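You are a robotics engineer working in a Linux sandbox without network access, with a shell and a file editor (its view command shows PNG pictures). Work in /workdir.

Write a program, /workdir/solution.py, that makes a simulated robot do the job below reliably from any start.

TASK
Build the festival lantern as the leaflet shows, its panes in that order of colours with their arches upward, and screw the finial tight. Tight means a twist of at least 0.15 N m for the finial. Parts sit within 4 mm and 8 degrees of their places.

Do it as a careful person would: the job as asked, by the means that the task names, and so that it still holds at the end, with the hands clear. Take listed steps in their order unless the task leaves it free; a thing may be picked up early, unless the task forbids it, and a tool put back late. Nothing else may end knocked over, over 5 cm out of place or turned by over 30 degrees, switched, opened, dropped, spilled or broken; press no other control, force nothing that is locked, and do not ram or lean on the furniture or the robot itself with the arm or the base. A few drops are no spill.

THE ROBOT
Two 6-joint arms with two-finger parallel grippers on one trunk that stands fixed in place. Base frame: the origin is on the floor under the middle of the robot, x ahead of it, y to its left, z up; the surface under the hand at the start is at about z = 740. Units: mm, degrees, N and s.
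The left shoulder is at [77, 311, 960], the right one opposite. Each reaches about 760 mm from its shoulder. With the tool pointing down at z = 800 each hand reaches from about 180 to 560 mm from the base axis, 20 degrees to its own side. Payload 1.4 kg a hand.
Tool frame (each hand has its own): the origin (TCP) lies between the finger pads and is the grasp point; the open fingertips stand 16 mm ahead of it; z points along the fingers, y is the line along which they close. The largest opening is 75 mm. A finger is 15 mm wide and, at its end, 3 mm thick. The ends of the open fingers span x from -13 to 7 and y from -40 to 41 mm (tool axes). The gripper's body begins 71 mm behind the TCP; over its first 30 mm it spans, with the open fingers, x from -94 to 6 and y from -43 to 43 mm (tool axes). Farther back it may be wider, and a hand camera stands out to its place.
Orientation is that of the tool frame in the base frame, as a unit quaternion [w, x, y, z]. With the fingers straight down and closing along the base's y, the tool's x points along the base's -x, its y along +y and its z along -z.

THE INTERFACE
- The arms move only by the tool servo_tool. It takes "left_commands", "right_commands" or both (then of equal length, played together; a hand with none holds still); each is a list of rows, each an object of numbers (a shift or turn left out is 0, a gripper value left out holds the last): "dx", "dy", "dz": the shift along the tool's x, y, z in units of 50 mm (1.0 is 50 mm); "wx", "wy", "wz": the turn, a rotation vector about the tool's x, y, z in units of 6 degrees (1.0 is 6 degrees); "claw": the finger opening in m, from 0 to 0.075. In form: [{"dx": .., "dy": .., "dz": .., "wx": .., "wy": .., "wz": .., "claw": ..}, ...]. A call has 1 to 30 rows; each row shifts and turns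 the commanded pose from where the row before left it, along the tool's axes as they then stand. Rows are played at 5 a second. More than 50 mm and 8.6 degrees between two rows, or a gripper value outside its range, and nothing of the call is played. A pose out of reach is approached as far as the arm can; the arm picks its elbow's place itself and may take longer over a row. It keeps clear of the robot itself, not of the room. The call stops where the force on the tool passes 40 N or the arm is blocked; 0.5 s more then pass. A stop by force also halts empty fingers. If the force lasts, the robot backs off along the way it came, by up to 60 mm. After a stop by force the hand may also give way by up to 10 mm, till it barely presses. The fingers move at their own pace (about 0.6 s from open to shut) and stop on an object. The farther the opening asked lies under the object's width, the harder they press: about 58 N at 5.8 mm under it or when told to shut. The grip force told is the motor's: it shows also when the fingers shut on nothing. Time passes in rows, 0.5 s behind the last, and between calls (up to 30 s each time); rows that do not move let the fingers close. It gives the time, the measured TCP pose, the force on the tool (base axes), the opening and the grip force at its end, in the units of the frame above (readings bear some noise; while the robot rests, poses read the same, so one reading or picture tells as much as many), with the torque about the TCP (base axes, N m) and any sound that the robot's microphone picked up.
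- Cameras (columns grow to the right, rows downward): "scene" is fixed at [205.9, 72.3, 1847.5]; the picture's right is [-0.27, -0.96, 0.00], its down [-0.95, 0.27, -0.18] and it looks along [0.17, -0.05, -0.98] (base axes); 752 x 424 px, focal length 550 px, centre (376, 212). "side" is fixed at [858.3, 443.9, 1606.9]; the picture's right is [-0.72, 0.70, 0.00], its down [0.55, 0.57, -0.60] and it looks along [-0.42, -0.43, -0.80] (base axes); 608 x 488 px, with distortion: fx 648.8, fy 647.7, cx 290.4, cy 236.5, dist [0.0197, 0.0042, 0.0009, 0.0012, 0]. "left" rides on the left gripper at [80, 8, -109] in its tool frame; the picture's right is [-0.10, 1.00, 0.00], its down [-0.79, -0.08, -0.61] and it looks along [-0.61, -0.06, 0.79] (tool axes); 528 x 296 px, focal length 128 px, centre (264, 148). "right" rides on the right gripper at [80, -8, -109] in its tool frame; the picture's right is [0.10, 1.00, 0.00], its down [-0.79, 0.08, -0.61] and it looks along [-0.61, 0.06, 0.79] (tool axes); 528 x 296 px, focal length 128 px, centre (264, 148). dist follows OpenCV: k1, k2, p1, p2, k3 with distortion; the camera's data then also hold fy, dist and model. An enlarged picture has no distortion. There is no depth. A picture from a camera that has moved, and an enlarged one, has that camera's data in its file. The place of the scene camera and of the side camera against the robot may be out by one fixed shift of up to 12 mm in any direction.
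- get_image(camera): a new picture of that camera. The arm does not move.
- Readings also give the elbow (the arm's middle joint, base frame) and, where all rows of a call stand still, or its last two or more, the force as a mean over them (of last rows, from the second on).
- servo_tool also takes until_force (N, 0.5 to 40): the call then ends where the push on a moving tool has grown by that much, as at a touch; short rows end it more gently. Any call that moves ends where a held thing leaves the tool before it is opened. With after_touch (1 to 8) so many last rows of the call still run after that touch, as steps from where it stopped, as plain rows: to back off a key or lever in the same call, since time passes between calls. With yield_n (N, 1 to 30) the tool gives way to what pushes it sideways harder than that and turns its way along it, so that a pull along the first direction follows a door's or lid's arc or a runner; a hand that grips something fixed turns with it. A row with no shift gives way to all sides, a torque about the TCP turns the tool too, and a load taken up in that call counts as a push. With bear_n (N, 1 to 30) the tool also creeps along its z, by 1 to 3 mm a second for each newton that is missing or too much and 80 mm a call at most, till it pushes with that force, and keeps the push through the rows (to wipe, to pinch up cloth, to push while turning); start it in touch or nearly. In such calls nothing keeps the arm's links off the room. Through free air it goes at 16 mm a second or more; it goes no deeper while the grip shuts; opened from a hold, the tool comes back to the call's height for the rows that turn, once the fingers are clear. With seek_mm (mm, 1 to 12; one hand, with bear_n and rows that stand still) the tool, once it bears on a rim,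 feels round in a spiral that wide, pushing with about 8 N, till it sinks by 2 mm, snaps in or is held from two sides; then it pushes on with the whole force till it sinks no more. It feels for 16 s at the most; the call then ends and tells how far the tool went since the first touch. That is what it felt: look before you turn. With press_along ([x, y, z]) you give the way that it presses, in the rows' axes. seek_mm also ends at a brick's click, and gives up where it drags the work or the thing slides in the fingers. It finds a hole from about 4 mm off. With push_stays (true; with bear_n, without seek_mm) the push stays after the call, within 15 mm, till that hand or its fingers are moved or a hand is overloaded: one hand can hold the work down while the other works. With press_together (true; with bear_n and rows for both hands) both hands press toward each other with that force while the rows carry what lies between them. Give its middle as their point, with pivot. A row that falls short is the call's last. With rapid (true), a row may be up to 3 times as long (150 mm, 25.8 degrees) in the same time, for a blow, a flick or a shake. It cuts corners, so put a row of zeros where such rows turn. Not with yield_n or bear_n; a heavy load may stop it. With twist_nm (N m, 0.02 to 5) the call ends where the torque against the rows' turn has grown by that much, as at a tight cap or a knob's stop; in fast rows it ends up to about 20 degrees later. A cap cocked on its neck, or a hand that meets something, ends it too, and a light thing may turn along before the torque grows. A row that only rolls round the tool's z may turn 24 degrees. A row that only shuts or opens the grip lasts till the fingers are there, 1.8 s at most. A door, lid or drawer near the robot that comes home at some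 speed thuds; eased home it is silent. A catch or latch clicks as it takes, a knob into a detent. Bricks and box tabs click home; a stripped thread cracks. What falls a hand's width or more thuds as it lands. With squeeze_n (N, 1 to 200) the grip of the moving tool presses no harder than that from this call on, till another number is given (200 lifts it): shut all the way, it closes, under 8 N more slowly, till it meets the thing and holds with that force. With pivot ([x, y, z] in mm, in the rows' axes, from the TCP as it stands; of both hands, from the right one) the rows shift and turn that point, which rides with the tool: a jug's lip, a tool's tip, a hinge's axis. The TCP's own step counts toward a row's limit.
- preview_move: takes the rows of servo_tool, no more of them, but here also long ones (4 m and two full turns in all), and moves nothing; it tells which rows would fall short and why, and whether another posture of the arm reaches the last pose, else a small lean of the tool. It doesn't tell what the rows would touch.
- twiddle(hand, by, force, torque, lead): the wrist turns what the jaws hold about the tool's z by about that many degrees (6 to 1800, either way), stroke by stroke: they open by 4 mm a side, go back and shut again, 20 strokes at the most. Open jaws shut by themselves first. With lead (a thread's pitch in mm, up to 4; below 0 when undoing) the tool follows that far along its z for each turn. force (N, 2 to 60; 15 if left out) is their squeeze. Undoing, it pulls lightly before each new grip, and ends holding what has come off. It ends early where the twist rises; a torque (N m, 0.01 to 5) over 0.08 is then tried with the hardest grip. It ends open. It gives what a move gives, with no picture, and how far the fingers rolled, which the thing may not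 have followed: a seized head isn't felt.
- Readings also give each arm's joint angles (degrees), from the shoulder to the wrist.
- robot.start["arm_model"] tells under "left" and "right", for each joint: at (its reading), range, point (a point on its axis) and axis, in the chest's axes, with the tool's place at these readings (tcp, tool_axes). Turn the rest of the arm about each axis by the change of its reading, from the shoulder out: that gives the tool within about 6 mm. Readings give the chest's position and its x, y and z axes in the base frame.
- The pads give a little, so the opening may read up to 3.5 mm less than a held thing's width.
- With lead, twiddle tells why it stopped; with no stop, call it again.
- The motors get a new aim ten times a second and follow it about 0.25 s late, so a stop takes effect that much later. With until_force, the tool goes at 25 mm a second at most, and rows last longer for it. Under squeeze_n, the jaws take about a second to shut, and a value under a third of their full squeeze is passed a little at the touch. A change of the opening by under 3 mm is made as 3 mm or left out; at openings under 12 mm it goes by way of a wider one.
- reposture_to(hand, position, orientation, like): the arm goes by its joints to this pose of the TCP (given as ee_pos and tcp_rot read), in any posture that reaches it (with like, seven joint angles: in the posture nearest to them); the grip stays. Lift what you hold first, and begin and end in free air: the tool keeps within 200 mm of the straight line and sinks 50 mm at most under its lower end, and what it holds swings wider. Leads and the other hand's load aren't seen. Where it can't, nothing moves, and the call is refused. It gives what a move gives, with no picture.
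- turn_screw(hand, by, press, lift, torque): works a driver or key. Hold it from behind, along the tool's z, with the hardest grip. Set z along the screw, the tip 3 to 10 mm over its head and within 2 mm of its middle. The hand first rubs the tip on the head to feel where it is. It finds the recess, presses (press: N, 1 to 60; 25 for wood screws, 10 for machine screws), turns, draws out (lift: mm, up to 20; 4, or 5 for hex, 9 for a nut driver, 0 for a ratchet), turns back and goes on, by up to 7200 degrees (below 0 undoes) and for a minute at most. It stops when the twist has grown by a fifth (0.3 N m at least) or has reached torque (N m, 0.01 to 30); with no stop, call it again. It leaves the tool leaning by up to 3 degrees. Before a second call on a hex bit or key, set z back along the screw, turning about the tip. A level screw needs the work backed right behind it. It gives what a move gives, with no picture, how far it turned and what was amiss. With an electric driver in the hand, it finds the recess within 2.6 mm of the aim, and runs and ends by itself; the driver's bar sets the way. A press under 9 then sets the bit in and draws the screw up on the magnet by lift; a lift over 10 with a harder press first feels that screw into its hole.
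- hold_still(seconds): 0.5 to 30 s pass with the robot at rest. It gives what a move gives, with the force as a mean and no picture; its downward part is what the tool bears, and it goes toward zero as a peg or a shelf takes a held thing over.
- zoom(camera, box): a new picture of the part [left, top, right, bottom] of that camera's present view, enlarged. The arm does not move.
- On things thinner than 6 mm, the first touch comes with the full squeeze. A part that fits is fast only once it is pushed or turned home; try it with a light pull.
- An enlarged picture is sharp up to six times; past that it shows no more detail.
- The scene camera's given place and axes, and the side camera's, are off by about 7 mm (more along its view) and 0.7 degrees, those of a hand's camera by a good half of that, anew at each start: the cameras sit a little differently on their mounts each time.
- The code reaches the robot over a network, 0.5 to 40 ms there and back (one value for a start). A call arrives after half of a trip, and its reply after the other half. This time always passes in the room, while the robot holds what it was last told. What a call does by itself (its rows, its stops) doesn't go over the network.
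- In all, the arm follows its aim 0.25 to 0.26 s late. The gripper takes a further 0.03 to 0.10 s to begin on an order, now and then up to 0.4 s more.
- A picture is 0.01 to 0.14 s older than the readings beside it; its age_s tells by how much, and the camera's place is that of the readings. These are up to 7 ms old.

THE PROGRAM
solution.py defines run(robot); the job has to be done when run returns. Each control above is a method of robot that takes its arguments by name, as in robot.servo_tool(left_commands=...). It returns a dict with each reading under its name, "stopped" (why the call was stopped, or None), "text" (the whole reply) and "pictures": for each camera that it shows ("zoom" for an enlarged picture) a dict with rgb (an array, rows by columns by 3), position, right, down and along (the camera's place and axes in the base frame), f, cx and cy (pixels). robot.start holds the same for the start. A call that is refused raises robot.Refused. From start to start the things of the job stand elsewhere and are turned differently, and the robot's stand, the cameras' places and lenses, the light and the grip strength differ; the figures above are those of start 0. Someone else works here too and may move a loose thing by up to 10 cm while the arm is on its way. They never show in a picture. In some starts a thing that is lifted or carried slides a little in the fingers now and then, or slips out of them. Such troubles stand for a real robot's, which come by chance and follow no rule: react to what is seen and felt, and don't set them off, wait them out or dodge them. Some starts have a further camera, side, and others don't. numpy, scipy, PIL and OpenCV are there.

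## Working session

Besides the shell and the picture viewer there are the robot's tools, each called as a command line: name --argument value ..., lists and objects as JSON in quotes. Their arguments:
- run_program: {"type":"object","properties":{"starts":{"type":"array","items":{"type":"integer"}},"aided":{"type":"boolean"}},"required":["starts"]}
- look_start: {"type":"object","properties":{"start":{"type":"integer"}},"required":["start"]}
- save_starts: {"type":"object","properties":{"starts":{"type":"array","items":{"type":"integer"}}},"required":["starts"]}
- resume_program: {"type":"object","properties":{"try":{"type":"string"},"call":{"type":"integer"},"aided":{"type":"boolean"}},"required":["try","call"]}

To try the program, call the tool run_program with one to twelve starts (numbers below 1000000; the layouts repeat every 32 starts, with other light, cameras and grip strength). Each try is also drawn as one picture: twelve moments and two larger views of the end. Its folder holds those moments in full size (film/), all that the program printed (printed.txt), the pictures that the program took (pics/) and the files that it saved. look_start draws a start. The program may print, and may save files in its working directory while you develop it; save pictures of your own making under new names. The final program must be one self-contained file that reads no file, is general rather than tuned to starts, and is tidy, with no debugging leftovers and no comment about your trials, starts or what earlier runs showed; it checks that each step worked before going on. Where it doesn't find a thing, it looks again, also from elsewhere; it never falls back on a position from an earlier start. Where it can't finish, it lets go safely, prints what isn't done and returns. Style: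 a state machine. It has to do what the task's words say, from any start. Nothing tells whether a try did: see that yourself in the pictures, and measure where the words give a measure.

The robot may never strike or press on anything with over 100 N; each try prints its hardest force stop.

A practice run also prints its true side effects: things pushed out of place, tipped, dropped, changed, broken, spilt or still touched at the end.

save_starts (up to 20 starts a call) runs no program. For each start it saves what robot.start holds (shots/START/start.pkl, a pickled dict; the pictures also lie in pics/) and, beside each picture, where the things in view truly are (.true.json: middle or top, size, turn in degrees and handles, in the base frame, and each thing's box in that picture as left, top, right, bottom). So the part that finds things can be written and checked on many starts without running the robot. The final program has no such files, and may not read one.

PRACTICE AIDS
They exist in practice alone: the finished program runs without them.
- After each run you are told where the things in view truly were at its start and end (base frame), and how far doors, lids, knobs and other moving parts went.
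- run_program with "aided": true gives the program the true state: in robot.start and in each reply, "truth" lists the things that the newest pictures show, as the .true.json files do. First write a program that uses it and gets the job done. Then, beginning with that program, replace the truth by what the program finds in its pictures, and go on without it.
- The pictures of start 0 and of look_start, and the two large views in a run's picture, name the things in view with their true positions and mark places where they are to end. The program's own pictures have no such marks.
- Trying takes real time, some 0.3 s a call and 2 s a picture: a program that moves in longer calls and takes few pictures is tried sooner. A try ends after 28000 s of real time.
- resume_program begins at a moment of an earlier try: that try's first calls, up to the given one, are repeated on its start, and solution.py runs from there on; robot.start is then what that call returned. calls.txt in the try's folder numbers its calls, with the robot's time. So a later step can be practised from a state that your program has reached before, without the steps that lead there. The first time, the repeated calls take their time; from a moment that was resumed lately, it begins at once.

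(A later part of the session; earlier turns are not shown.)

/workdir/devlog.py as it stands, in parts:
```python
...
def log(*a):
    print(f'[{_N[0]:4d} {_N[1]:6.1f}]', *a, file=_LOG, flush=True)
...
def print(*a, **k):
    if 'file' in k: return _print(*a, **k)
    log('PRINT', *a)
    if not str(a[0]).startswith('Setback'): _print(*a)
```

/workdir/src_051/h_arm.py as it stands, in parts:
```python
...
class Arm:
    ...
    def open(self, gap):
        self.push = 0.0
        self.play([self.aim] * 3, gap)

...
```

View /workdir/v/a.png

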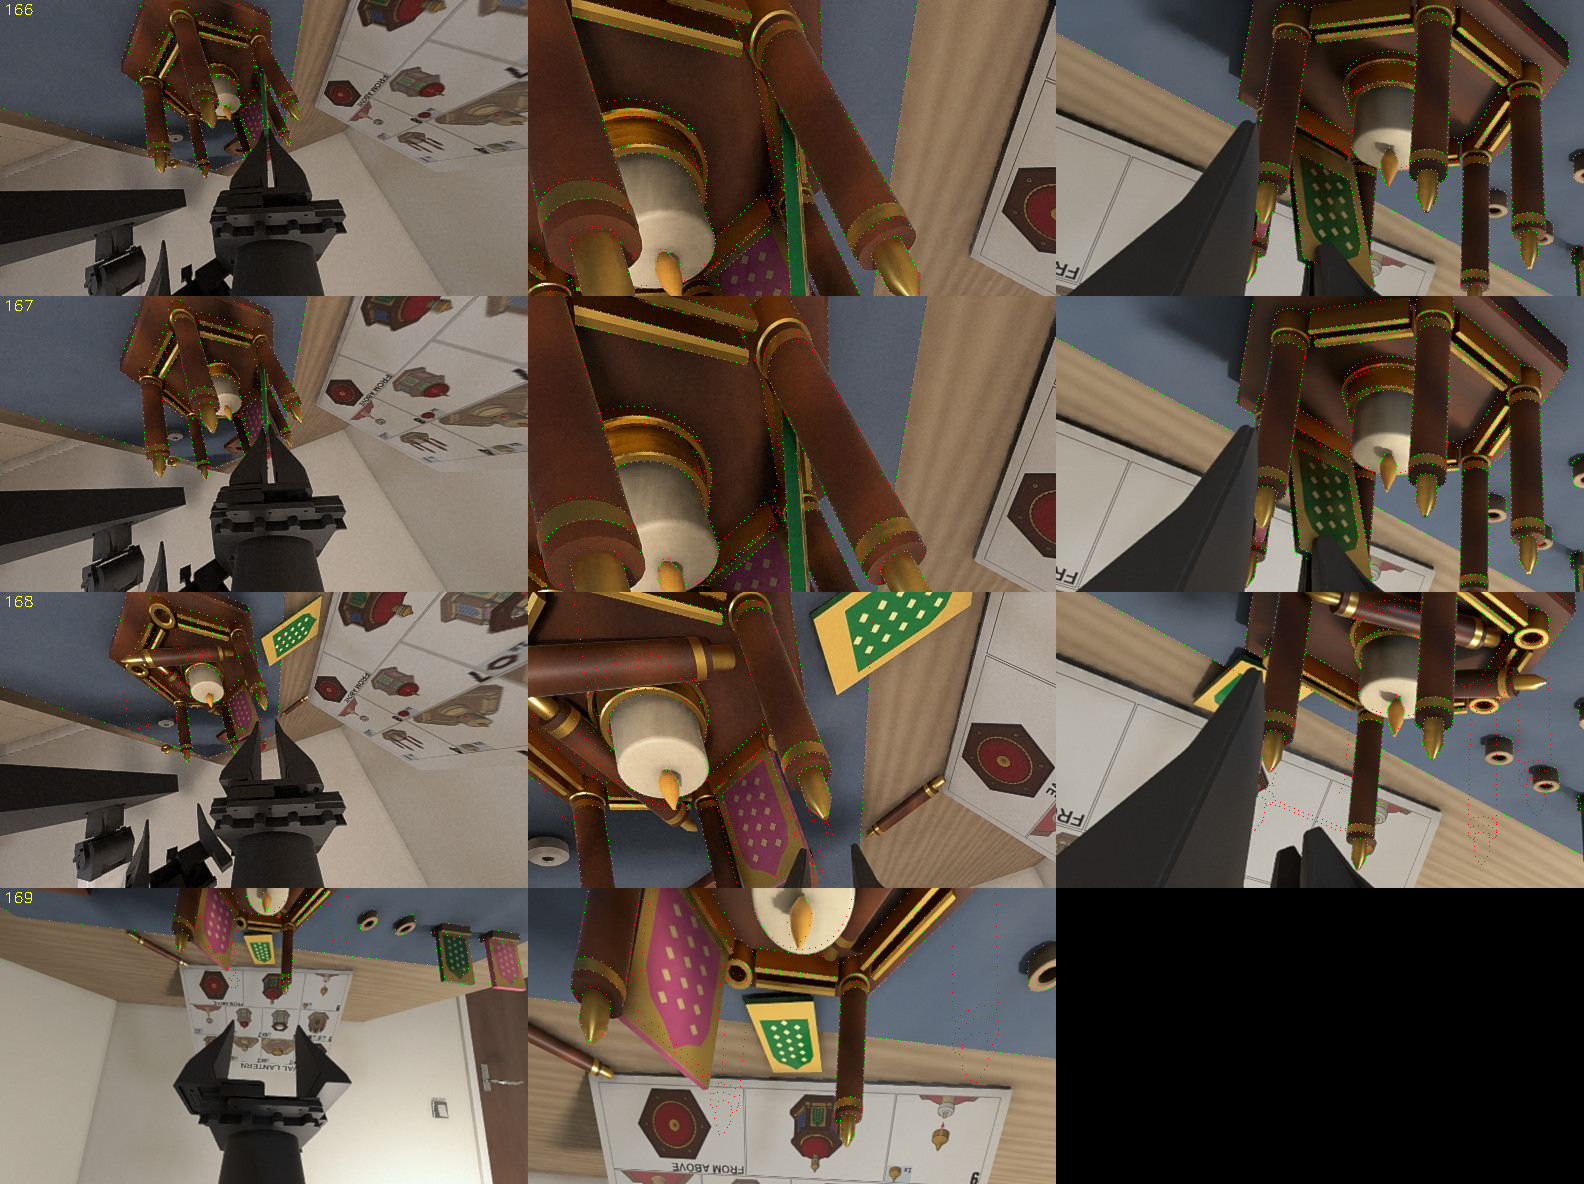

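```bash
cd /workdir && cat > lean.py <<'EOF'
import sys,re,glob
for run in sys.argv[1:]:
    for f in sorted(glob.glob(f'runs/{run}_start*/log.txt')):
        L=open(f,errors='ignore').read().splitlines()
        for i,l in enumerate(L):
            if "'squeeze_n': 3}" in l or "'squeeze_n': 3.0}" in l:
                # following lines until check
                out=[]
                for j in range(i,min(i+30,len(L))):
                    if 'STATE check' in L[j]:
                        out+= [x for x in L[j+1:j+5] if 'tilt' in x or 'SETBACK' in x][:2]
                        break
                    if ' play ' in L[j] or 'TEXT' in L[j] or 'SETBACK' in L[j]: out.append(L[j])
                prev=[x for x in L[max(0,i-3):i] if 'tilt' in x][-1:]
                print('==',f.split('/')[1])
                for x in prev+out:
                    x=re.sub(r'\s+',' ',x); x=re.sub(r'\[ ','[',x)
                    print('   ',x[:170])
EOF
python3 lean.py 051 | head -150
```

```text
== 051_start162
    [616 638.6] green [57.14 -0.05 32.13] ax[-17.34 0.16] | est-true [0.13 0.07 0.11] tilt 18 moved [0.11 -0.04 0.13 0.06 -0.13 -0.03] sup 103/0.81
    [617 641.4] play l n6 claw 0 {'squeeze_n': 3.0} tcp [31.03 -2.63 115.66] err [-0.7 -0.8 -0.52] 0.45 F [-0.8 1.1 0. ] M [-0.03 -0.03 0. ] gap 3.8 g6.0
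    [618 642.5] play l n3 claw None tcp [31.33 -2.74 109.57] err [-1.26 -0.44 1.48] 0.48 F [0.5 0. 0.8] M [0.01 0.02 -0.02] gap 3.8 g5.3
    [622 645.7] play l n8 claw None tcp [48.84 -2.85 108.2 ] err [-7.32 -0.96 -0.74] 1.74 F [-0.4 -1.3 1.4] M [-0.04 0.14 0.03] gap 6.5 g6.4
    [623 647.5] play l n4 claw None tcp [53.97 -2.59 106.05] err [-4.62 -0.88 3.12] 1.11 F [-1.2 1.7 4.9] M [0.03 0.14 -0.03] gap 7.7 g5.9
    [624 648.9] TEXT heard: thud
    [624 648.9] play l n3 claw 18.0 tcp [55.43 -2.37 105.4 ] err [-3.11 -0.66 2.44] 0.67 F [-1.1 0.3 0.7] M [-0.02 0.02 -0.02] gap 17.8 g0.0
    [625 650.4] play l n5 claw None tcp [51.39 6.94 135.09] err [-0.36 -0.82 -1.97] 0.31 F [0.8 -0.4 -0.4] M [0.01 0.01 0. ] gap 17.8 g0.1
    [628 650.4] green [58.92 0.51 17.7 ] ax[-0.58 -0.47] | est-true [27.48 50.16 1.7 ] tilt 3 moved [-1.36 -0.28 1.53 -0.44 0.52 2.26] sup 30/0.32
    [628 650.4] DOUBTFUL ['pillar [-57.18 33.62 15.96] ax[-0.12 -0.01] | est-true [-54.29 -1.39 37.96] tilt 80']
== 051_start163
    [696 594.2] green [58.26 0.6 31.78] ax[-17.83 0.12] | est-true [-0.13 -0.31 0.64] tilt 18 moved [0.05 -0.14 0.04 -0.06 -0.02 -0.03] sup 84/0.80
    [697 596.9] play l n6 claw 0 {'squeeze_n': 3.0} tcp [30.92 -0.74 118.34] err [0.5 0.1 0.71] 0.27 F [0.1 -0.3 0.1] M [-0.03 -0.02 0.02] gap 3.8 g6.4
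    [698 598.2] play l n4 claw None tcp [30.71 -1.59 111.36] err [-0.16 -0.31 1.41] 0.19 F [-0.4 0.2 0.6] M [-0.01 0.02 0.01] gap 3.8 g6.5
    [702 600.3] play l n3 claw None tcp [30.45 -0.94 116.72] err [-0.39 0.36 -2.86] 0.28 F [0.3 0.1 -0.5] M [-0.02 0.01 -0.01] gap 3.8 g6.8
    [706 603.1] play l n6 claw 0 {'squeeze_n': 3.0} tcp [30.19 -1.23 116.33] err [-0.39 0.36 -2.56] 0.28 F [-1.2 -0.4 0.4] M [-0.01 0. -0.02] gap 3.8 g5.8
    [707 604.2] play l n3 claw None tcp [30.04 -1.87 110.16] err [-1.09 -0.31 0.67] 0.55 F [0.4 -0.1 -0.7] M [-0.01 -0.02 -0.01] gap 3.8 g6.3
    [711 607.2] play l n8 claw None tcp [46.57 -2.38 110.1 ] err [-8.07 -1.32 -0.04] 1.87 F [-3.2 1.1 1.6] M [0. 0.17 -0.03] gap 5.5 g7.2
    [712 608.7] play l n5 claw None tcp [52.38 -2.42 104.7 ] err [-5.09 -1.35 0.74] 1.52 F [-3.1 0.8 2.2] M [0.04 0.11 -0.04] gap 6.2 g6.8
    [713 610.5] play l n3 claw 18.0 tcp [52.74 -2.64 105.58] err [-4.81 -1.55 1.65] 1.72 F [-0.7 1. -0.9] M [0.03 -0.04 0.02] gap 18.2 g0.0
    [714 612.0] play l n5 claw None tcp [48.39 7.72 138.08] err [-0.04 0.46 -0.26] 0.27 F [1.5 -1.1 -0.7] M [0.01 0. 0.01] gap 18.2 g0.0
    [717 612.0] green [58.5 -0.67 16.04] ax[-3.25 -0.02] | est-true [0.06 0.31 -0.03] tilt 3 moved [-0.92 0.63 -0.08 -0.01 3.19 -0.19] sup 79/0.79
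    [720 612.0] green [57.9 -0.33 16.14] ax[-2.83 -0.4 ] | est-true [-0.23 0.37 0.08] tilt 3 moved [-0.2 0.39 0.01 -0.39 2.77 -0.34] sup 81/0.77
== 051_start163
    [705 600.3] green [56.92 0.53 30.99] ax[-17.3 -0.03] | est-true [-0.06 -0.49 0.99] tilt 17 moved [-0.03 0.07 -0.07 0.06 0.03 -0. ] sup 89/0.80
    [706 603.1] play l n6 claw 0 {'squeeze_n': 3.0} tcp [30.19 -1.23 116.33] err [-0.39 0.36 -2.56] 0.28 F [-1.2 -0.4 0.4] M [-0.01 0. -0.02] gap 3.8 g5.8
    [707 604.2] play l n3 claw None tcp [30.04 -1.87 110.16] err [-1.09 -0.31 0.67] 0.55 F [0.4 -0.1 -0.7] M [-0.01 -0.02 -0.01] gap 3.8 g6.3
    [711 607.2] play l n8 claw None tcp [46.57 -2.38 110.1 ] err [-8.07 -1.32 -0.04] 1.87 F [-3.2 1.1 1.6] M [0. 0.17 -0.03] gap 5.5 g7.2
    [712 608.7] play l n5 claw None tcp [52.38 -2.42 104.7 ] err [-5.09 -1.35 0.74] 1.52 F [-3.1 0.8 2.2] M [0.04 0.11 -0.04] gap 6.2 g6.8
    [713 610.5] play l n3 claw 18.0 tcp [52.74 -2.64 105.58] err [-4.81 -1.55 1.65] 1.72 F [-0.7 1. -0.9] M [0.03 -0.04 0.02] gap 18.2 g0.0
    [714 612.0] play l n5 claw None tcp [48.39 7.72 138.08] err [-0.04 0.46 -0.26] 0.27 F [1.5 -1.1 -0.7] M [0.01 0. 0.01] gap 18.2 g0.0
    [717 612.0] green [58.5 -0.67 16.04] ax[-3.25 -0.02] | est-true [0.06 0.31 -0.03] tilt 3 moved [-0.92 0.63 -0.08 -0.01 3.19 -0.19] sup 79/0.79
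    [720 612.0] green [57.9 -0.33 16.14] ax[-2.83 -0.4 ] | est-true [-0.23 0.37 0.08] tilt 3 moved [-0.2 0.39 0.01 -0.39 2.77 -0.34] sup 81/0.77
== 051_start163
    [782 672.8] pink [29.95 -49.4 31.44] ax[-6.89 11.59] | est-true [-0.21 0.29 0.23] tilt 13 moved [0.09 -0.07 0. 0.01 -0.05 0.03] sup 89/0.81
    [783 675.4] play l n6 claw 0 {'squeeze_n': 3.0} tcp [21.5 -29.5 118.51] err [0.32 -1.46 -0.3 ] 0.19 F [-1.3 0.3 0.2] M [-0.01 0.01 -0.06] gap 3.8 g6.2
    [784 676.7] play l n4 claw None tcp [21.32 -29.82 109.83] err [1.19 -1.97 0.73] 0.36 F [1.7 -0.4 3.6] M [-0.02 -0.02 0.03] gap 3.8 g6.9
    [788 679.9] play l n6 claw None tcp [27.31 -39.78 108.74] err [-2.47 4.26 0.11] 1.83 F [-2.4 1.6 1.1] M [0.1 0.06 0.01] gap 4.8 g7.5
    [789 681.7] play l n4 claw None tcp [29.77 -43.81 103.63] err [-1.19 3.15 1.1 ] 1.24 F [-0.1 -0.2 4.6] M [0.12 0.05 0. ] gap 5.5 g7.3
    [790 683.0] play l n3 claw 18.0 tcp [30.48 -45.1 103.01] err [-0.49 1.84 0.51] 0.93 F [-1.8 0.3 -0.1] M [0.04 0. -0.01] gap 17.5 g0.1
    [791 684.6] play l n5 claw None tcp [20.2 -47.4 132.6] err [-0.27 -2.05 -2.38] 0.23 F [0.9 -0.2 -0.5] M [0. 0.03 0.01] gap 17.5 g0.1
    [794 684.6] pink [29.92 -50.14 16.53] ax[-1.36 3.07] | est-true [-0.1 0.16 0.46] tilt 3 moved [0.9 0.21 0.44 -0.45 -3.33 0.46] sup 106/0.88
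    [797 684.6] pink [29.8 -49.45 16.12] ax[-1.29 2.55] | est-true [-0.16 0.47 0.06] tilt 3 moved [0.27 0.45 0.03 -0.25 -2.85 0.42] sup 106/0.89
== 051_start164
    [617 608.6] green [57.45 0.7 32.13] ax[-5.92 -0.01] | est-true [0.01 -0.3 -0.1 ] tilt 6 moved [-0.04 -0.47 -0.1 -0.32 -0.03 -0.13] sup 84/0.81
    [618 611.4] play l n6 claw 0 {'squeeze_n': 3.0} tcp [47.37 -2.59 123.8 ] err [-0.9 1.37 -1. ] 0.22 F [0.9 -0.8 0.5] M [-0.01 0. -0.01] gap 3.8 g6.5
    [619 612.5] play l n3 claw None tcp [48.13 -2.98 116.19] err [-0.93 1.15 -0.27] 0.21 F [-0.9 0. 0.3] M [-0.04 0.04 -0.02] gap 3.8 g6.4
    [623 614.9] play l n4 claw None tcp [53.01 -1.75 113.26] err [-3.71 1.83 -1.08] 0.96 F [-1.1 -0.1 0.6] M [-0.04 0.07 -0.02] gap 3.8 g6.2
    [624 616.6] play l n3 claw None tcp [56.36 -2.16 108.6 ] err [-1.75 1.59 1.05] 0.58 F [-1.1 1. 4. ] M [0. 0.07 -0.01] gap 4.0 g6.9
    [625 618.7] play l n3 claw 18.0 tcp [54.66 -2.88 109.96] err [-3.49 0.89 2.4 ] 1.09 F [-1. -0.2 -0.7] M [-0.01 0.01 -0.02] gap 17.8 g0.0
    [626 620.2] play l n5 claw None tcp [54.44 8.02 141.99] err [0.8 1.95 -1.01] 0.41 F [-3.2 0.2 -0.6] M [-0.01 -0.04 0.02] gap 17.8 g0.1
    [629 620.2] green [58.28 0.66 16.29] ax[-2.72 -0.18] | est-true [0.23 -0.48 0.25] tilt 2 moved [-0.61 -0.62 0.16 -0.15 2.67 0.19] sup 88/0.86
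    [632 620.2] green [57.75 0.24 16.17] ax[-2.27 0.2 ] | est-true [0.05 -0.61 0.14] tilt 2 moved [-0.02 -0.26 0.03 0.22 2.22 -0.06] sup 90/0.90
== 051_start166
    [538 508.8] pink [28.92 -50.29 31.14] ax[-6.95 11.7 ] | est-true [-0.3 0.49 -0.09] tilt 14 moved [-0.02 0.08 -0.08 0.02 -0. 0.11] sup 114/0.88
    [539 511.5] play l n6 claw 0 {'squeeze_n': 3.0} tcp [16.36 -33.18 119.41] err [-0.32 0.05 -1.66] 0.32 F [-0.3 0.2 -0.5] M [0.05 0.03 0.02] gap 3.8 g6.3
    [540 512.6] play l n3 claw None tcp [16.62 -32.48 114.12] err [-0.25 -0.31 0.13] 0.39 F [1.2 -0.5 -0.1] M [0.02 0.01 0.01] gap 3.8 g6.3
    [544 514.5] play l n2 claw None tcp [16.09 -31.62 118.53] err [0.12 0.19 -2.41] 0.43 F [0.5 0.3 -0.3] M [0.02 -0.03 0.04] gap 3.8 g6.4
    [548 517.2] play l n6 claw 0 {'squeeze_n': 3.0} tcp [15.94 -31.98 117.92] err [0.11 0.09 -2.21] 0.43 F [0.8 -0.3 -0.1] M [-0.02 0.02 -0.01] gap 3.8 g6.3
    [549 518.3] play l n3 claw None tcp [16.7 -31.98 112.71] err [0.14 0.24 0.86] 0.34 F [0.1 0. -0.1] M [0. 0.01 -0.02] gap 3.8 g6.3
    [553 521.1] play l n6 claw None tcp [23.51 -45.67 111.69] err [-2.11 2.8 0.08] 0.85 F [-4. 4.1 3.1] M [0.13 0.04 -0.03] gap 4.9 g5.7
    [554 522.9] play l n4 claw None tcp [26.69 -50.2 108.03] err [0.41 -0.6 3.41] 0.34 F [-0.8 0.2 2.9] M [0.07 0.07 0.02] gap 5.8 g6.4
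    [555 524.2] play l n3 claw 18.0 tcp [26.14 -50.09 105.04] err [-0.12 -0.51 0.4 ] 0.25 F [-0.3 -0.1 -0.6] M [-0.02 0. -0.01] gap 17.7 g0.1
    [556 525.8] play l n5 claw None tcp [20.17 -51.19 138.8 ] err [0.76 -1.45 0.19] 0.12 F [-0.8 1.2 -0.7] M [0.02 -0.02 -0.03] gap 17.7 g0.0
    [559 525.8] pink [30.14 -49.5 16.46] ax[-0.1 0.05] | est-true [0.07 -0.46 0.46] tilt 0 moved [0.29 0.86 0.39 -0.03 -0.09 0.23] sup 127/0.88
    [562 525.8] pink [29.52 -49.62 16.1 ] ax[0.53 0.26] | est-true [-0.09 -0.42 0.1 ] tilt 0 moved [0.05 0.17 0.02 -0.67 0.04 0.1 ] sup 125/0.85
== 051_start166
    [547 514.5] pink [28.69 -49.45 29.98] ax[-6.86 11.89] | est-true [0.54 0.47 -0.27] tilt 14 moved [0.01 -0.11 0.01 -0.14 -0.02 0.06] sup 115/0.86
    [548 517.2] play l n6 claw 0 {'squeeze_n': 3.0} tcp [15.94 -31.98 117.92] err [0.11 0.09 -2.21] 0.43 F [0.8 -0.3 -0.1] M [-0.02 0.02 -0.01] gap 3.8 g6.3
    [549 518.3] play l n3 claw None tcp [16.7 -31.98 112.71] err [0.14 0.24 0.86] 0.34 F [0.1 0. -0.1] M [0. 0.01 -0.02] gap 3.8 g6.3
    [553 521.1] play l n6 claw None tcp [23.51 -45.67 111.69] err [-2.11 2.8 0.08] 0.85 F [-4. 4.1 3.1] M [0.13 0.04 -0.03] gap 4.9 g5.7
    [554 522.9] play l n4 claw None tcp [26.69 -50.2 108.03] err [0.41 -0.6 3.41] 0.34 F [-0.8 0.2 2.9] M [0.07 0.07 0.02] gap 5.8 g6.4
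    [555 524.2] play l n3 claw 18.0 tcp [26.14 -50.09 105.04] err [-0.12 -0.51 0.4 ] 0.25 F [-0.3 -0.1 -0.6] M [-0.02 0. -0.01] gap 17.7 g0.1
    [556 525.8] play l n5 claw None tcp [20.17 -51.19 138.8 ] err [0.76 -1.45 0.19] 0.12 F [-0.8 1.2 -0.7] M [0.02 -0.02 -0.03] gap 17.7 g0.0
    [559 525.8] pink [30.14 -49.5 16.46] ax[-0.1 0.05] | est-true [0.07 -0.46 0.46] tilt 0 moved [0.29 0.86 0.39 -0.03 -0.09 0.23] sup 127/0.88
    [562 525.8] pink [29.52 -49.62 16.1 ] ax[0.53 0.26] | est-true [-0.09 -0.42 0.1 ] tilt 0 moved [0.05 0.17 0.02 -0.67 0.04 0.1 ] sup 125/0.85
== 051_start166
    [593 562.0] green [57.42 -1.07 30.95] ax[-17.99 0.17] | est-true [-0.08 -0.95 0.78] tilt 18 moved [0.06 -0.28 -0. -0.18 -0.03 -0.08] sup 63/0.82
    [594 564.7] play l n6 claw 0 {'squeeze_n': 3.0} tcp [29.69 3.19 115.45] err [-0.73 -0.29 -3.04] 0.41 F [-0.8 -0.1 -1. ] M [0.01 0.03 0.02] gap 3.8 g5.7
    [595 565.9] play l n3 claw None tcp [30.14 3.74 108.35] err [-0.5 -0.63 -0.9 ] 0.22 F [-1.6 0.5 0.2] M [0.03 0.04 0.01] gap 3.8 g5.8
    [599 568.8] play l n7 claw None tcp [49.49 3.52 107.68] err [-4.97 -0.36 -2.81] 1.40 F [-3.2 2. 0.7] M [-0.01 0.11 -0.05] gap 6.7 g4.5
    [600 570.1] play l n4 claw None tcp [52.93 2.28 104.49] err [-3.44 -1.52 0.4 ] 0.81 F [-3.1 0.6 3.1] M [0. 0.15 0.01] gap 7.0 g6.4
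    [601 571.4] play l n3 claw 18.0 tcp [56.32 2.29 102.84] err [-0. -1.43 -1.13] 0.37 F [-2. 0.8 0.9] M [-0.04 0.03 0.03] gap 18.0 g0.1
    [602 572.9] play l n5 claw None tcp [52.07 6.51 133.89] err [0.11 -1.51 -3.27] 0.41 F [-0.2 0.7 -0.8] M [-0.03 0. 0. ] gap 18.0 g0.1
    [605 572.9] green [59.03 -0.16 16.18] ax[-3.78 -0.06] | est-true [0.19 -0.21 0.08] tilt 3 moved [-1.47 -0.07 0.03 -0.03 3.72 -0.25] sup 52/0.78
    [608 572.9] green [57.59 -0.42 16.14] ax[-2.83 -0.19] | est-true [-0.53 -0.56 0.09] tilt 3 moved [0.04 -0.02 0. -0.16 2.76 -0.11] sup 59/0.82
== 051_start171
    [537 502.6] pink [28.57 -50.01 30.48] ax[-8.98 14.92] | est-true [-0.18 0.18 0.45] tilt 18 moved [0.02 -0.14 -0.05 0.01 0.03 0.09] sup 103/0.93
    [538 505.3] play l n6 claw 0 {'squeeze_n': 3.0} tcp [12.1 -27.82 118.2 ] err [0.35 0.24 -0.52] 0.36 F [2.2 -0.6 0.6] M [0.02 -0.03 -0.05] gap 3.8 g7.2
    [539 506.4] play l n3 claw None tcp [13.1 -26.56 111.3 ] err [1.17 0.52 1.57] 0.10 F [-1. 1.1 0. ] M [0. 0.02 -0.02] gap 3.8 g7.2
    [543 509.5] play l n8 claw None tcp [21.66 -42.89 110.77] err [-2.28 5.28 -0.43] 1.47 F [-1.9 2.3 0.6] M [0.11 0.07 -0.04] gap 5.6 g7.5
    [544 511.4] play l n4 claw None tcp [24.33 -46.32 106.36] err [-0.57 3.81 1.38] 0.96 F [-2.5 1.8 1.6] M [0.1 0.02 -0.05] gap 6.3 g6.3
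    [545 512.7] play l n3 claw 18.0 tcp [25.03 -47.51 106.42] err [0.13 2.61 1.49] 0.61 F [-1.4 0.2 0.9] M [0.03 0. -0.02] gap 18.2 g0.0
    [546 514.2] play l n5 claw None tcp [19.81 -45.92 137.99] err [2.21 0.45 -1.23] 0.49 F [-2.4 0.3 -0.9] M [-0.05 -0.03 0.02] gap 18.2 g0.0
    [549 514.2] pink [29.8 -49.99 16.42] ax[-1.44 3. ] | est-true [-0.28 -0.74 0.35] tilt 3 moved [0.74 0.4 0.32 -0.36 -3.3 0.26] sup 126/0.90
    [552 514.2] pink [29.54 -49.57 16.1 ] ax[-1.26 2.73] | est-true [-0.41 -0.52 0.04] tilt 3 moved [0.27 0.45 0. -0.37 -2.98 0.1 ] sup 123/0.90
== 051_start171
    [587 553.3] green [57.02 0.3 31.13] ax[-17.86 0.34] | est-true [-0.38 -0.45 0.98] tilt 18 moved [-0.04 0.79 -0.03 0.57 0.03 0.03] sup 39/0.72
    [588 556.1] play l n6 claw 0 {'squeeze_n': 3.0} tcp [29.82 3.99 119.04] err [0.67 -0.49 1.71] 0.24 F [-1.6 0.8 -0.6] M [0. -0.01 0.01] gap 3.8 g6.9
    [589 557.5] play l n4 claw None tcp [29.83 4.52 111.24] err [0.37 -0.15 1.95] 0.33 F [0.8 -0.5 0.9] M [0. 0.02 -0.01] gap 3.8 g6.5
    [593 560.6] play l n8 claw None tcp [48.41 5.4 110.94] err [-5.27 0.48 0.13] 1.45 F [0.2 -1.5 1.5] M [-0.04 0.12 0.01] gap 5.9 g7.3
    [594 562.5] play l n4 claw None tcp [51.55 5.02 105.72] err [-4.11 -0.07 1.17] 1.33 F [-3. 0.4 2.1] M [-0.02 0.09 -0.01] gap 6.3 g6.3
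    [595 564.0] play l n3 claw 18.0 tcp [54.54 5.01 105.35] err [-1.11 -0.07 0.91] 0.45 F [-1. 0.3 -0.1] M [0.03 0.02 0.02] gap 18.2 g0.2
    [596 565.5] play l n5 claw None tcp [50.76 10.86 138.3 ] err [0.75 0.17 -0.13] 0.14 F [-0.5 0.3 -1. ] M [0. -0.03 -0.01] gap 18.2 g0.1
    [599 565.5] green [57.22 0.27 15.9 ] ax[-0.2 0.13] | est-true [1.07 0.37 -0.1 ] tilt 3 moved [0.23 0.09 -0.27 0.16 0.11 -1.88] sup 14/0.18
    [599 565.5] SETBACK check the green does not sit in its place
== 051_start172
    [522 481.6] green [58.09 -0.91 32.04] ax[-17.47 0.02] | est-true [-0.02 -0.89 0.99] tilt 18 moved [0.03 -0.06 -0.09 -0.04 -0.01 -0.03] sup 94/0.76
    [523 484.3] play l n6 claw 0 {'squeeze_n': 3.0} tcp [31.18 -3.74 116.62] err [0.25 -0.03 -1.53] 0.26 F [0.1 0.4 -0.3] M [0.02 0. -0.02] gap 3.9 g5.6
    [524 485.6] play l n4 claw None tcp [32.38 -2.81 109.42] err [0.74 0.02 -1.05] 0.43 F [-0.8 -1.5 1. ] M [0.02 0.01 0.01] gap 3.9 g5.8
    [528 488.5] play l n7 claw None tcp [50.32 -4.31 108. ] err [-5.72 -0.58 -3.15] 2.08 F [1. -0.2 0.5] M [-0.03 0.15 -0.01] gap 6.2 g5.8
    [529 490.4] play l n4 claw None tcp [54.56 -5.03 104.5 ] err [-4.44 -1.36 -0.35] 1.32 F [-2.9 0.8 2.3] M [-0.01 0.12 0.01] gap 6.6 g6.5
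    [530 491.7] play l n3 claw 18.0 tcp [56.86 -4.86 102.32] err [-2.08 -1.2 -2.49] 0.85 F [-0.1 0.5 0.1] M [0. 0.02 0.01] gap 17.6 g0.0
    [531 493.2] play l n5 claw None tcp [53.03 4.72 133.31] err [0.21 -0.27 -3.04] 0.15 F [1.6 1.3 0. ] M [-0.01 0.01 -0.03] gap 17.6 g0.1
    [534 493.2] green [58.33 -1.43 16.24] ax[-0.02 0.77] | est-true [0.32 0.15 0.24] tilt 0 moved [-0.3 0.83 0.11 0.8 -0.04 -0.38] sup 54/0.84
    [537 493.2] green [58.36 -0.63 16.14] ax[0.04 0.11] | est-true [0.4 0.45 0.14] tilt 0 moved [-0.19 0.15 0.01 0.14 -0.11 -0.1 ] sup 52/0.85
== 051_start172
    [599 555.8] pink [30.24 -50.07 32.46] ax[-6.9 12.2] | est-true [0.06 0.08 0.15] tilt 14 moved [0.03 -0.12 -0.01 -0.14 -0.02 0.03] sup 103/0.80
    [600 558.5] play l n6 claw 0 {'squeeze_n': 3.0} tcp [21.71 -29.67 117.86] err [1.04 0.35 -1.67] 0.24 F [0.4 -1.1 -0.4] M [0. -0.02 0. ] gap 3.9 g6.2
    [601 559.8] play l n4 claw None tcp [21.06 -30.27 109.87] err [0.27 -0.87 -0.43] 0.33 F [0. 0.1 0.5] M [0.01 0.01 -0.03] gap 3.9 g5.6
    [605 562.5] play l n6 claw None tcp [28.22 -41.36 107.93] err [-1.59 4.65 -1.66] 1.87 F [-0.8 -0.1 1.2] M [0.08 0.09 -0.03] gap 5.5 g7.2
    [606 564.4] play l n4 claw None tcp [30.03 -43.78 103.21] err [-0.53 5.02 -0.13] 1.26 F [-0.5 -0.2 4. ] M [0.13 0.04 -0.03] gap 5.9 g6.3
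    [607 565.7] play l n3 claw 18.0 tcp [29.95 -46.46 101.64] err [-0.63 2.32 -1.63] 1.03 F [-2.2 0. 0. ] M [0.06 0.02 0.01] gap 17.6 g0.0
    [608 567.2] play l n5 claw None tcp [19.6 -47.98 130.86] err [-0.07 -0.08 -3.65] 0.23 F [-0.1 0.6 -0.8] M [-0.01 0.02 -0.01] gap 17.6 g0.0
    [611 567.2] pink [30.41 -50.12 16.58] ax[-1.45 3.2 ] | est-true [0.32 0.28 0.5 ] tilt 3 moved [0.93 0.33 0.51 -0.44 -3.5 0.39] sup 108/0.88
    [614 567.2] pink [30.05 -49.36 16.1 ] ax[-1.26 2.63] | est-true [0.1 0.61 0.04] tilt 3 moved [0.13 0.39 0.02 -0.31 -2.91 0.1 ] sup 109/0.91
== 051_start174
    [559 567.6] green [57.36 -0.08 30.74] ax[-17.25 -0.23] | est-true [-0.59 -0.25 0.74] tilt 17 moved [0.06 0.02 -0.06 0.07 -0.07 -0.04] sup 106/0.72
    [560 570.4] play l n6 claw 0 {'squeeze_n': 3.0} tcp [30.39 -2.12 114.48] err [-3.11 0.58 -1.48] 0.40 F [1.2 0.7 -0.8] M [0. -0.01 -0.01] gap 3.8 g5.5
    [561 571.5] play l n3 claw None tcp [31.28 -2.78 110.97] err [-3.21 0.69 1.62] 0.44 F [0.3 -0.3 1.1] M [0.03 0.05 0.02] gap 3.8 g6.0
    [565 573.8] play l n3 claw None tcp [31.52 -4.07 117.76] err [-2.49 -0.85 -0.55] 0.48 F [-0.6 0.4 -0.8] M [-0.01 -0.02 -0.01] gap 3.8 g5.9
    [569 575.9] play l n2 claw None tcp [31.42 -3.33 116.53] err [-2.56 -0.84 -0.31] 0.51 F [0.9 -0.8 1.1] M [0.01 -0.04 -0.02] gap 3.8 g5.8
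    [573 578.7] play l n6 claw 0 {'squeeze_n': 3.0} tcp [31.32 -3.42 116.52] err [-2.56 -0.74 -0.31] 0.51 F [0.6 -0.9 -0.7] M [0.03 -0.01 -0.01] gap 3.8 g5.8
    [574 579.8] play l n3 claw None tcp [31.58 -3.56 108.73] err [-2.03 -1.44 1.89] 0.50 F [-1.8 -0.7 1.2] M [-0.05 0.03 0.05] gap 3.8 g5.6
    [578 582.8] play l n7 claw None tcp [47.87 -4.95 109.45] err [-9.05 -2.53 1.43] 1.84 F [-2.8 1.3 1.3] M [-0.03 0.11 -0.03] gap 5.8 g6.9
    [579 584.7] play l n4 claw None tcp [52.25 -5.13 104.84] err [-6.86 -3.49 2.89] 1.40 F [-2.7 2.1 1.5] M [-0.02 0.11 0.04] gap 6.2 g7.3
    [580 586.0] play l n3 claw 18.0 tcp [54.02 -3.79 102.83] err [-5.02 -2.19 0.82] 0.60 F [1. -0.5 0.4] M [-0.03 0.01 -0.03] gap 18.2 g0.1
    [581 587.5] play l n5 claw None tcp [48.46 6.58 130.95] err [-2.72 -1.88 -1.95] 0.28 F [1.8 0.1 0. ] M [0.03 0.04 0.02] gap 18.2 g0.0
    [584 587.5] green [58.65 -1.03 16.18] ax[-3.28 0.01] | est-true [0.18 -0.03 0.11] tilt 3 moved [-0.98 0.67 0.08 0.08 3.26 0.16] sup 89/0.80
    [587 587.5] green [57.95 -0.78 16.13] ax[-2.72 -0.15] | est-true [-0.09 0.11 0.09] tilt 3 moved [-0.25 0.36 0.03 -0.08 2.7 0.11] sup 84/0.76
== 051_start174
    [572 575.9] green [57.82 -0.84 31.85] ax[-17.09 -0.32] | est-true [-0.01 -0.07 0.89] tilt 17 moved [0.03 -0.09 0.07 -0.07 -0.04 0.02] sup 102/0.73
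    [573 578.7] play l n6 claw 0 {'squeeze_n': 3.0} tcp [31.32 -3.42 116.52] err [-2.56 -0.74 -0.31] 0.51 F [0.6 -0.9 -0.7] M [0.03 -0.01 -0.01] gap 3.8 g5.8
    [574 579.8] play l n3 claw None tcp [31.58 -3.56 108.73] err [-2.03 -1.44 1.89] 0.50 F [-1.8 -0.7 1.2] M [-0.05 0.03 0.05] gap 3.8 g5.6
    [578 582.8] play l n7 claw None tcp [47.87 -4.95 109.45] err [-9.05 -2.53 1.43] 1.84 F [-2.8 1.3 1.3] M [-0.03 0.11 -0.03] gap 5.8 g6.9
    [579 584.7] play l n4 claw None tcp [52.25 -5.13 104.84] err [-6.86 -3.49 2.89] 1.40 F [-2.7 2.1 1.5] M [-0.02 0.11 0.04] gap 6.2 g7.3
    [580 586.0] play l n3 claw 18.0 tcp [54.02 -3.79 102.83] err [-5.02 -2.19 0.82] 0.60 F [1. -0.5 0.4] M [-0.03 0.01 -0.03] gap 18.2 g0.1
    [581 587.5] play l n5 claw None tcp [48.46 6.58 130.95] err [-2.72 -1.88 -1.95] 0.28 F [1.8 0.1 0. ] M [0.03 0.04 0.02] gap 18.2 g0.0
    [584 587.5] green [58.65 -1.03 16.18] ax[-3.28 0.01] | est-true [0.18 -0.03 0.11] tilt 3 moved [-0.98 0.67 0.08 0.08 3.26 0.16] sup 89/0.80Exception ignored on flushing sys.stdout:
BrokenPipeError: [Errno 32] Broken pipe
```

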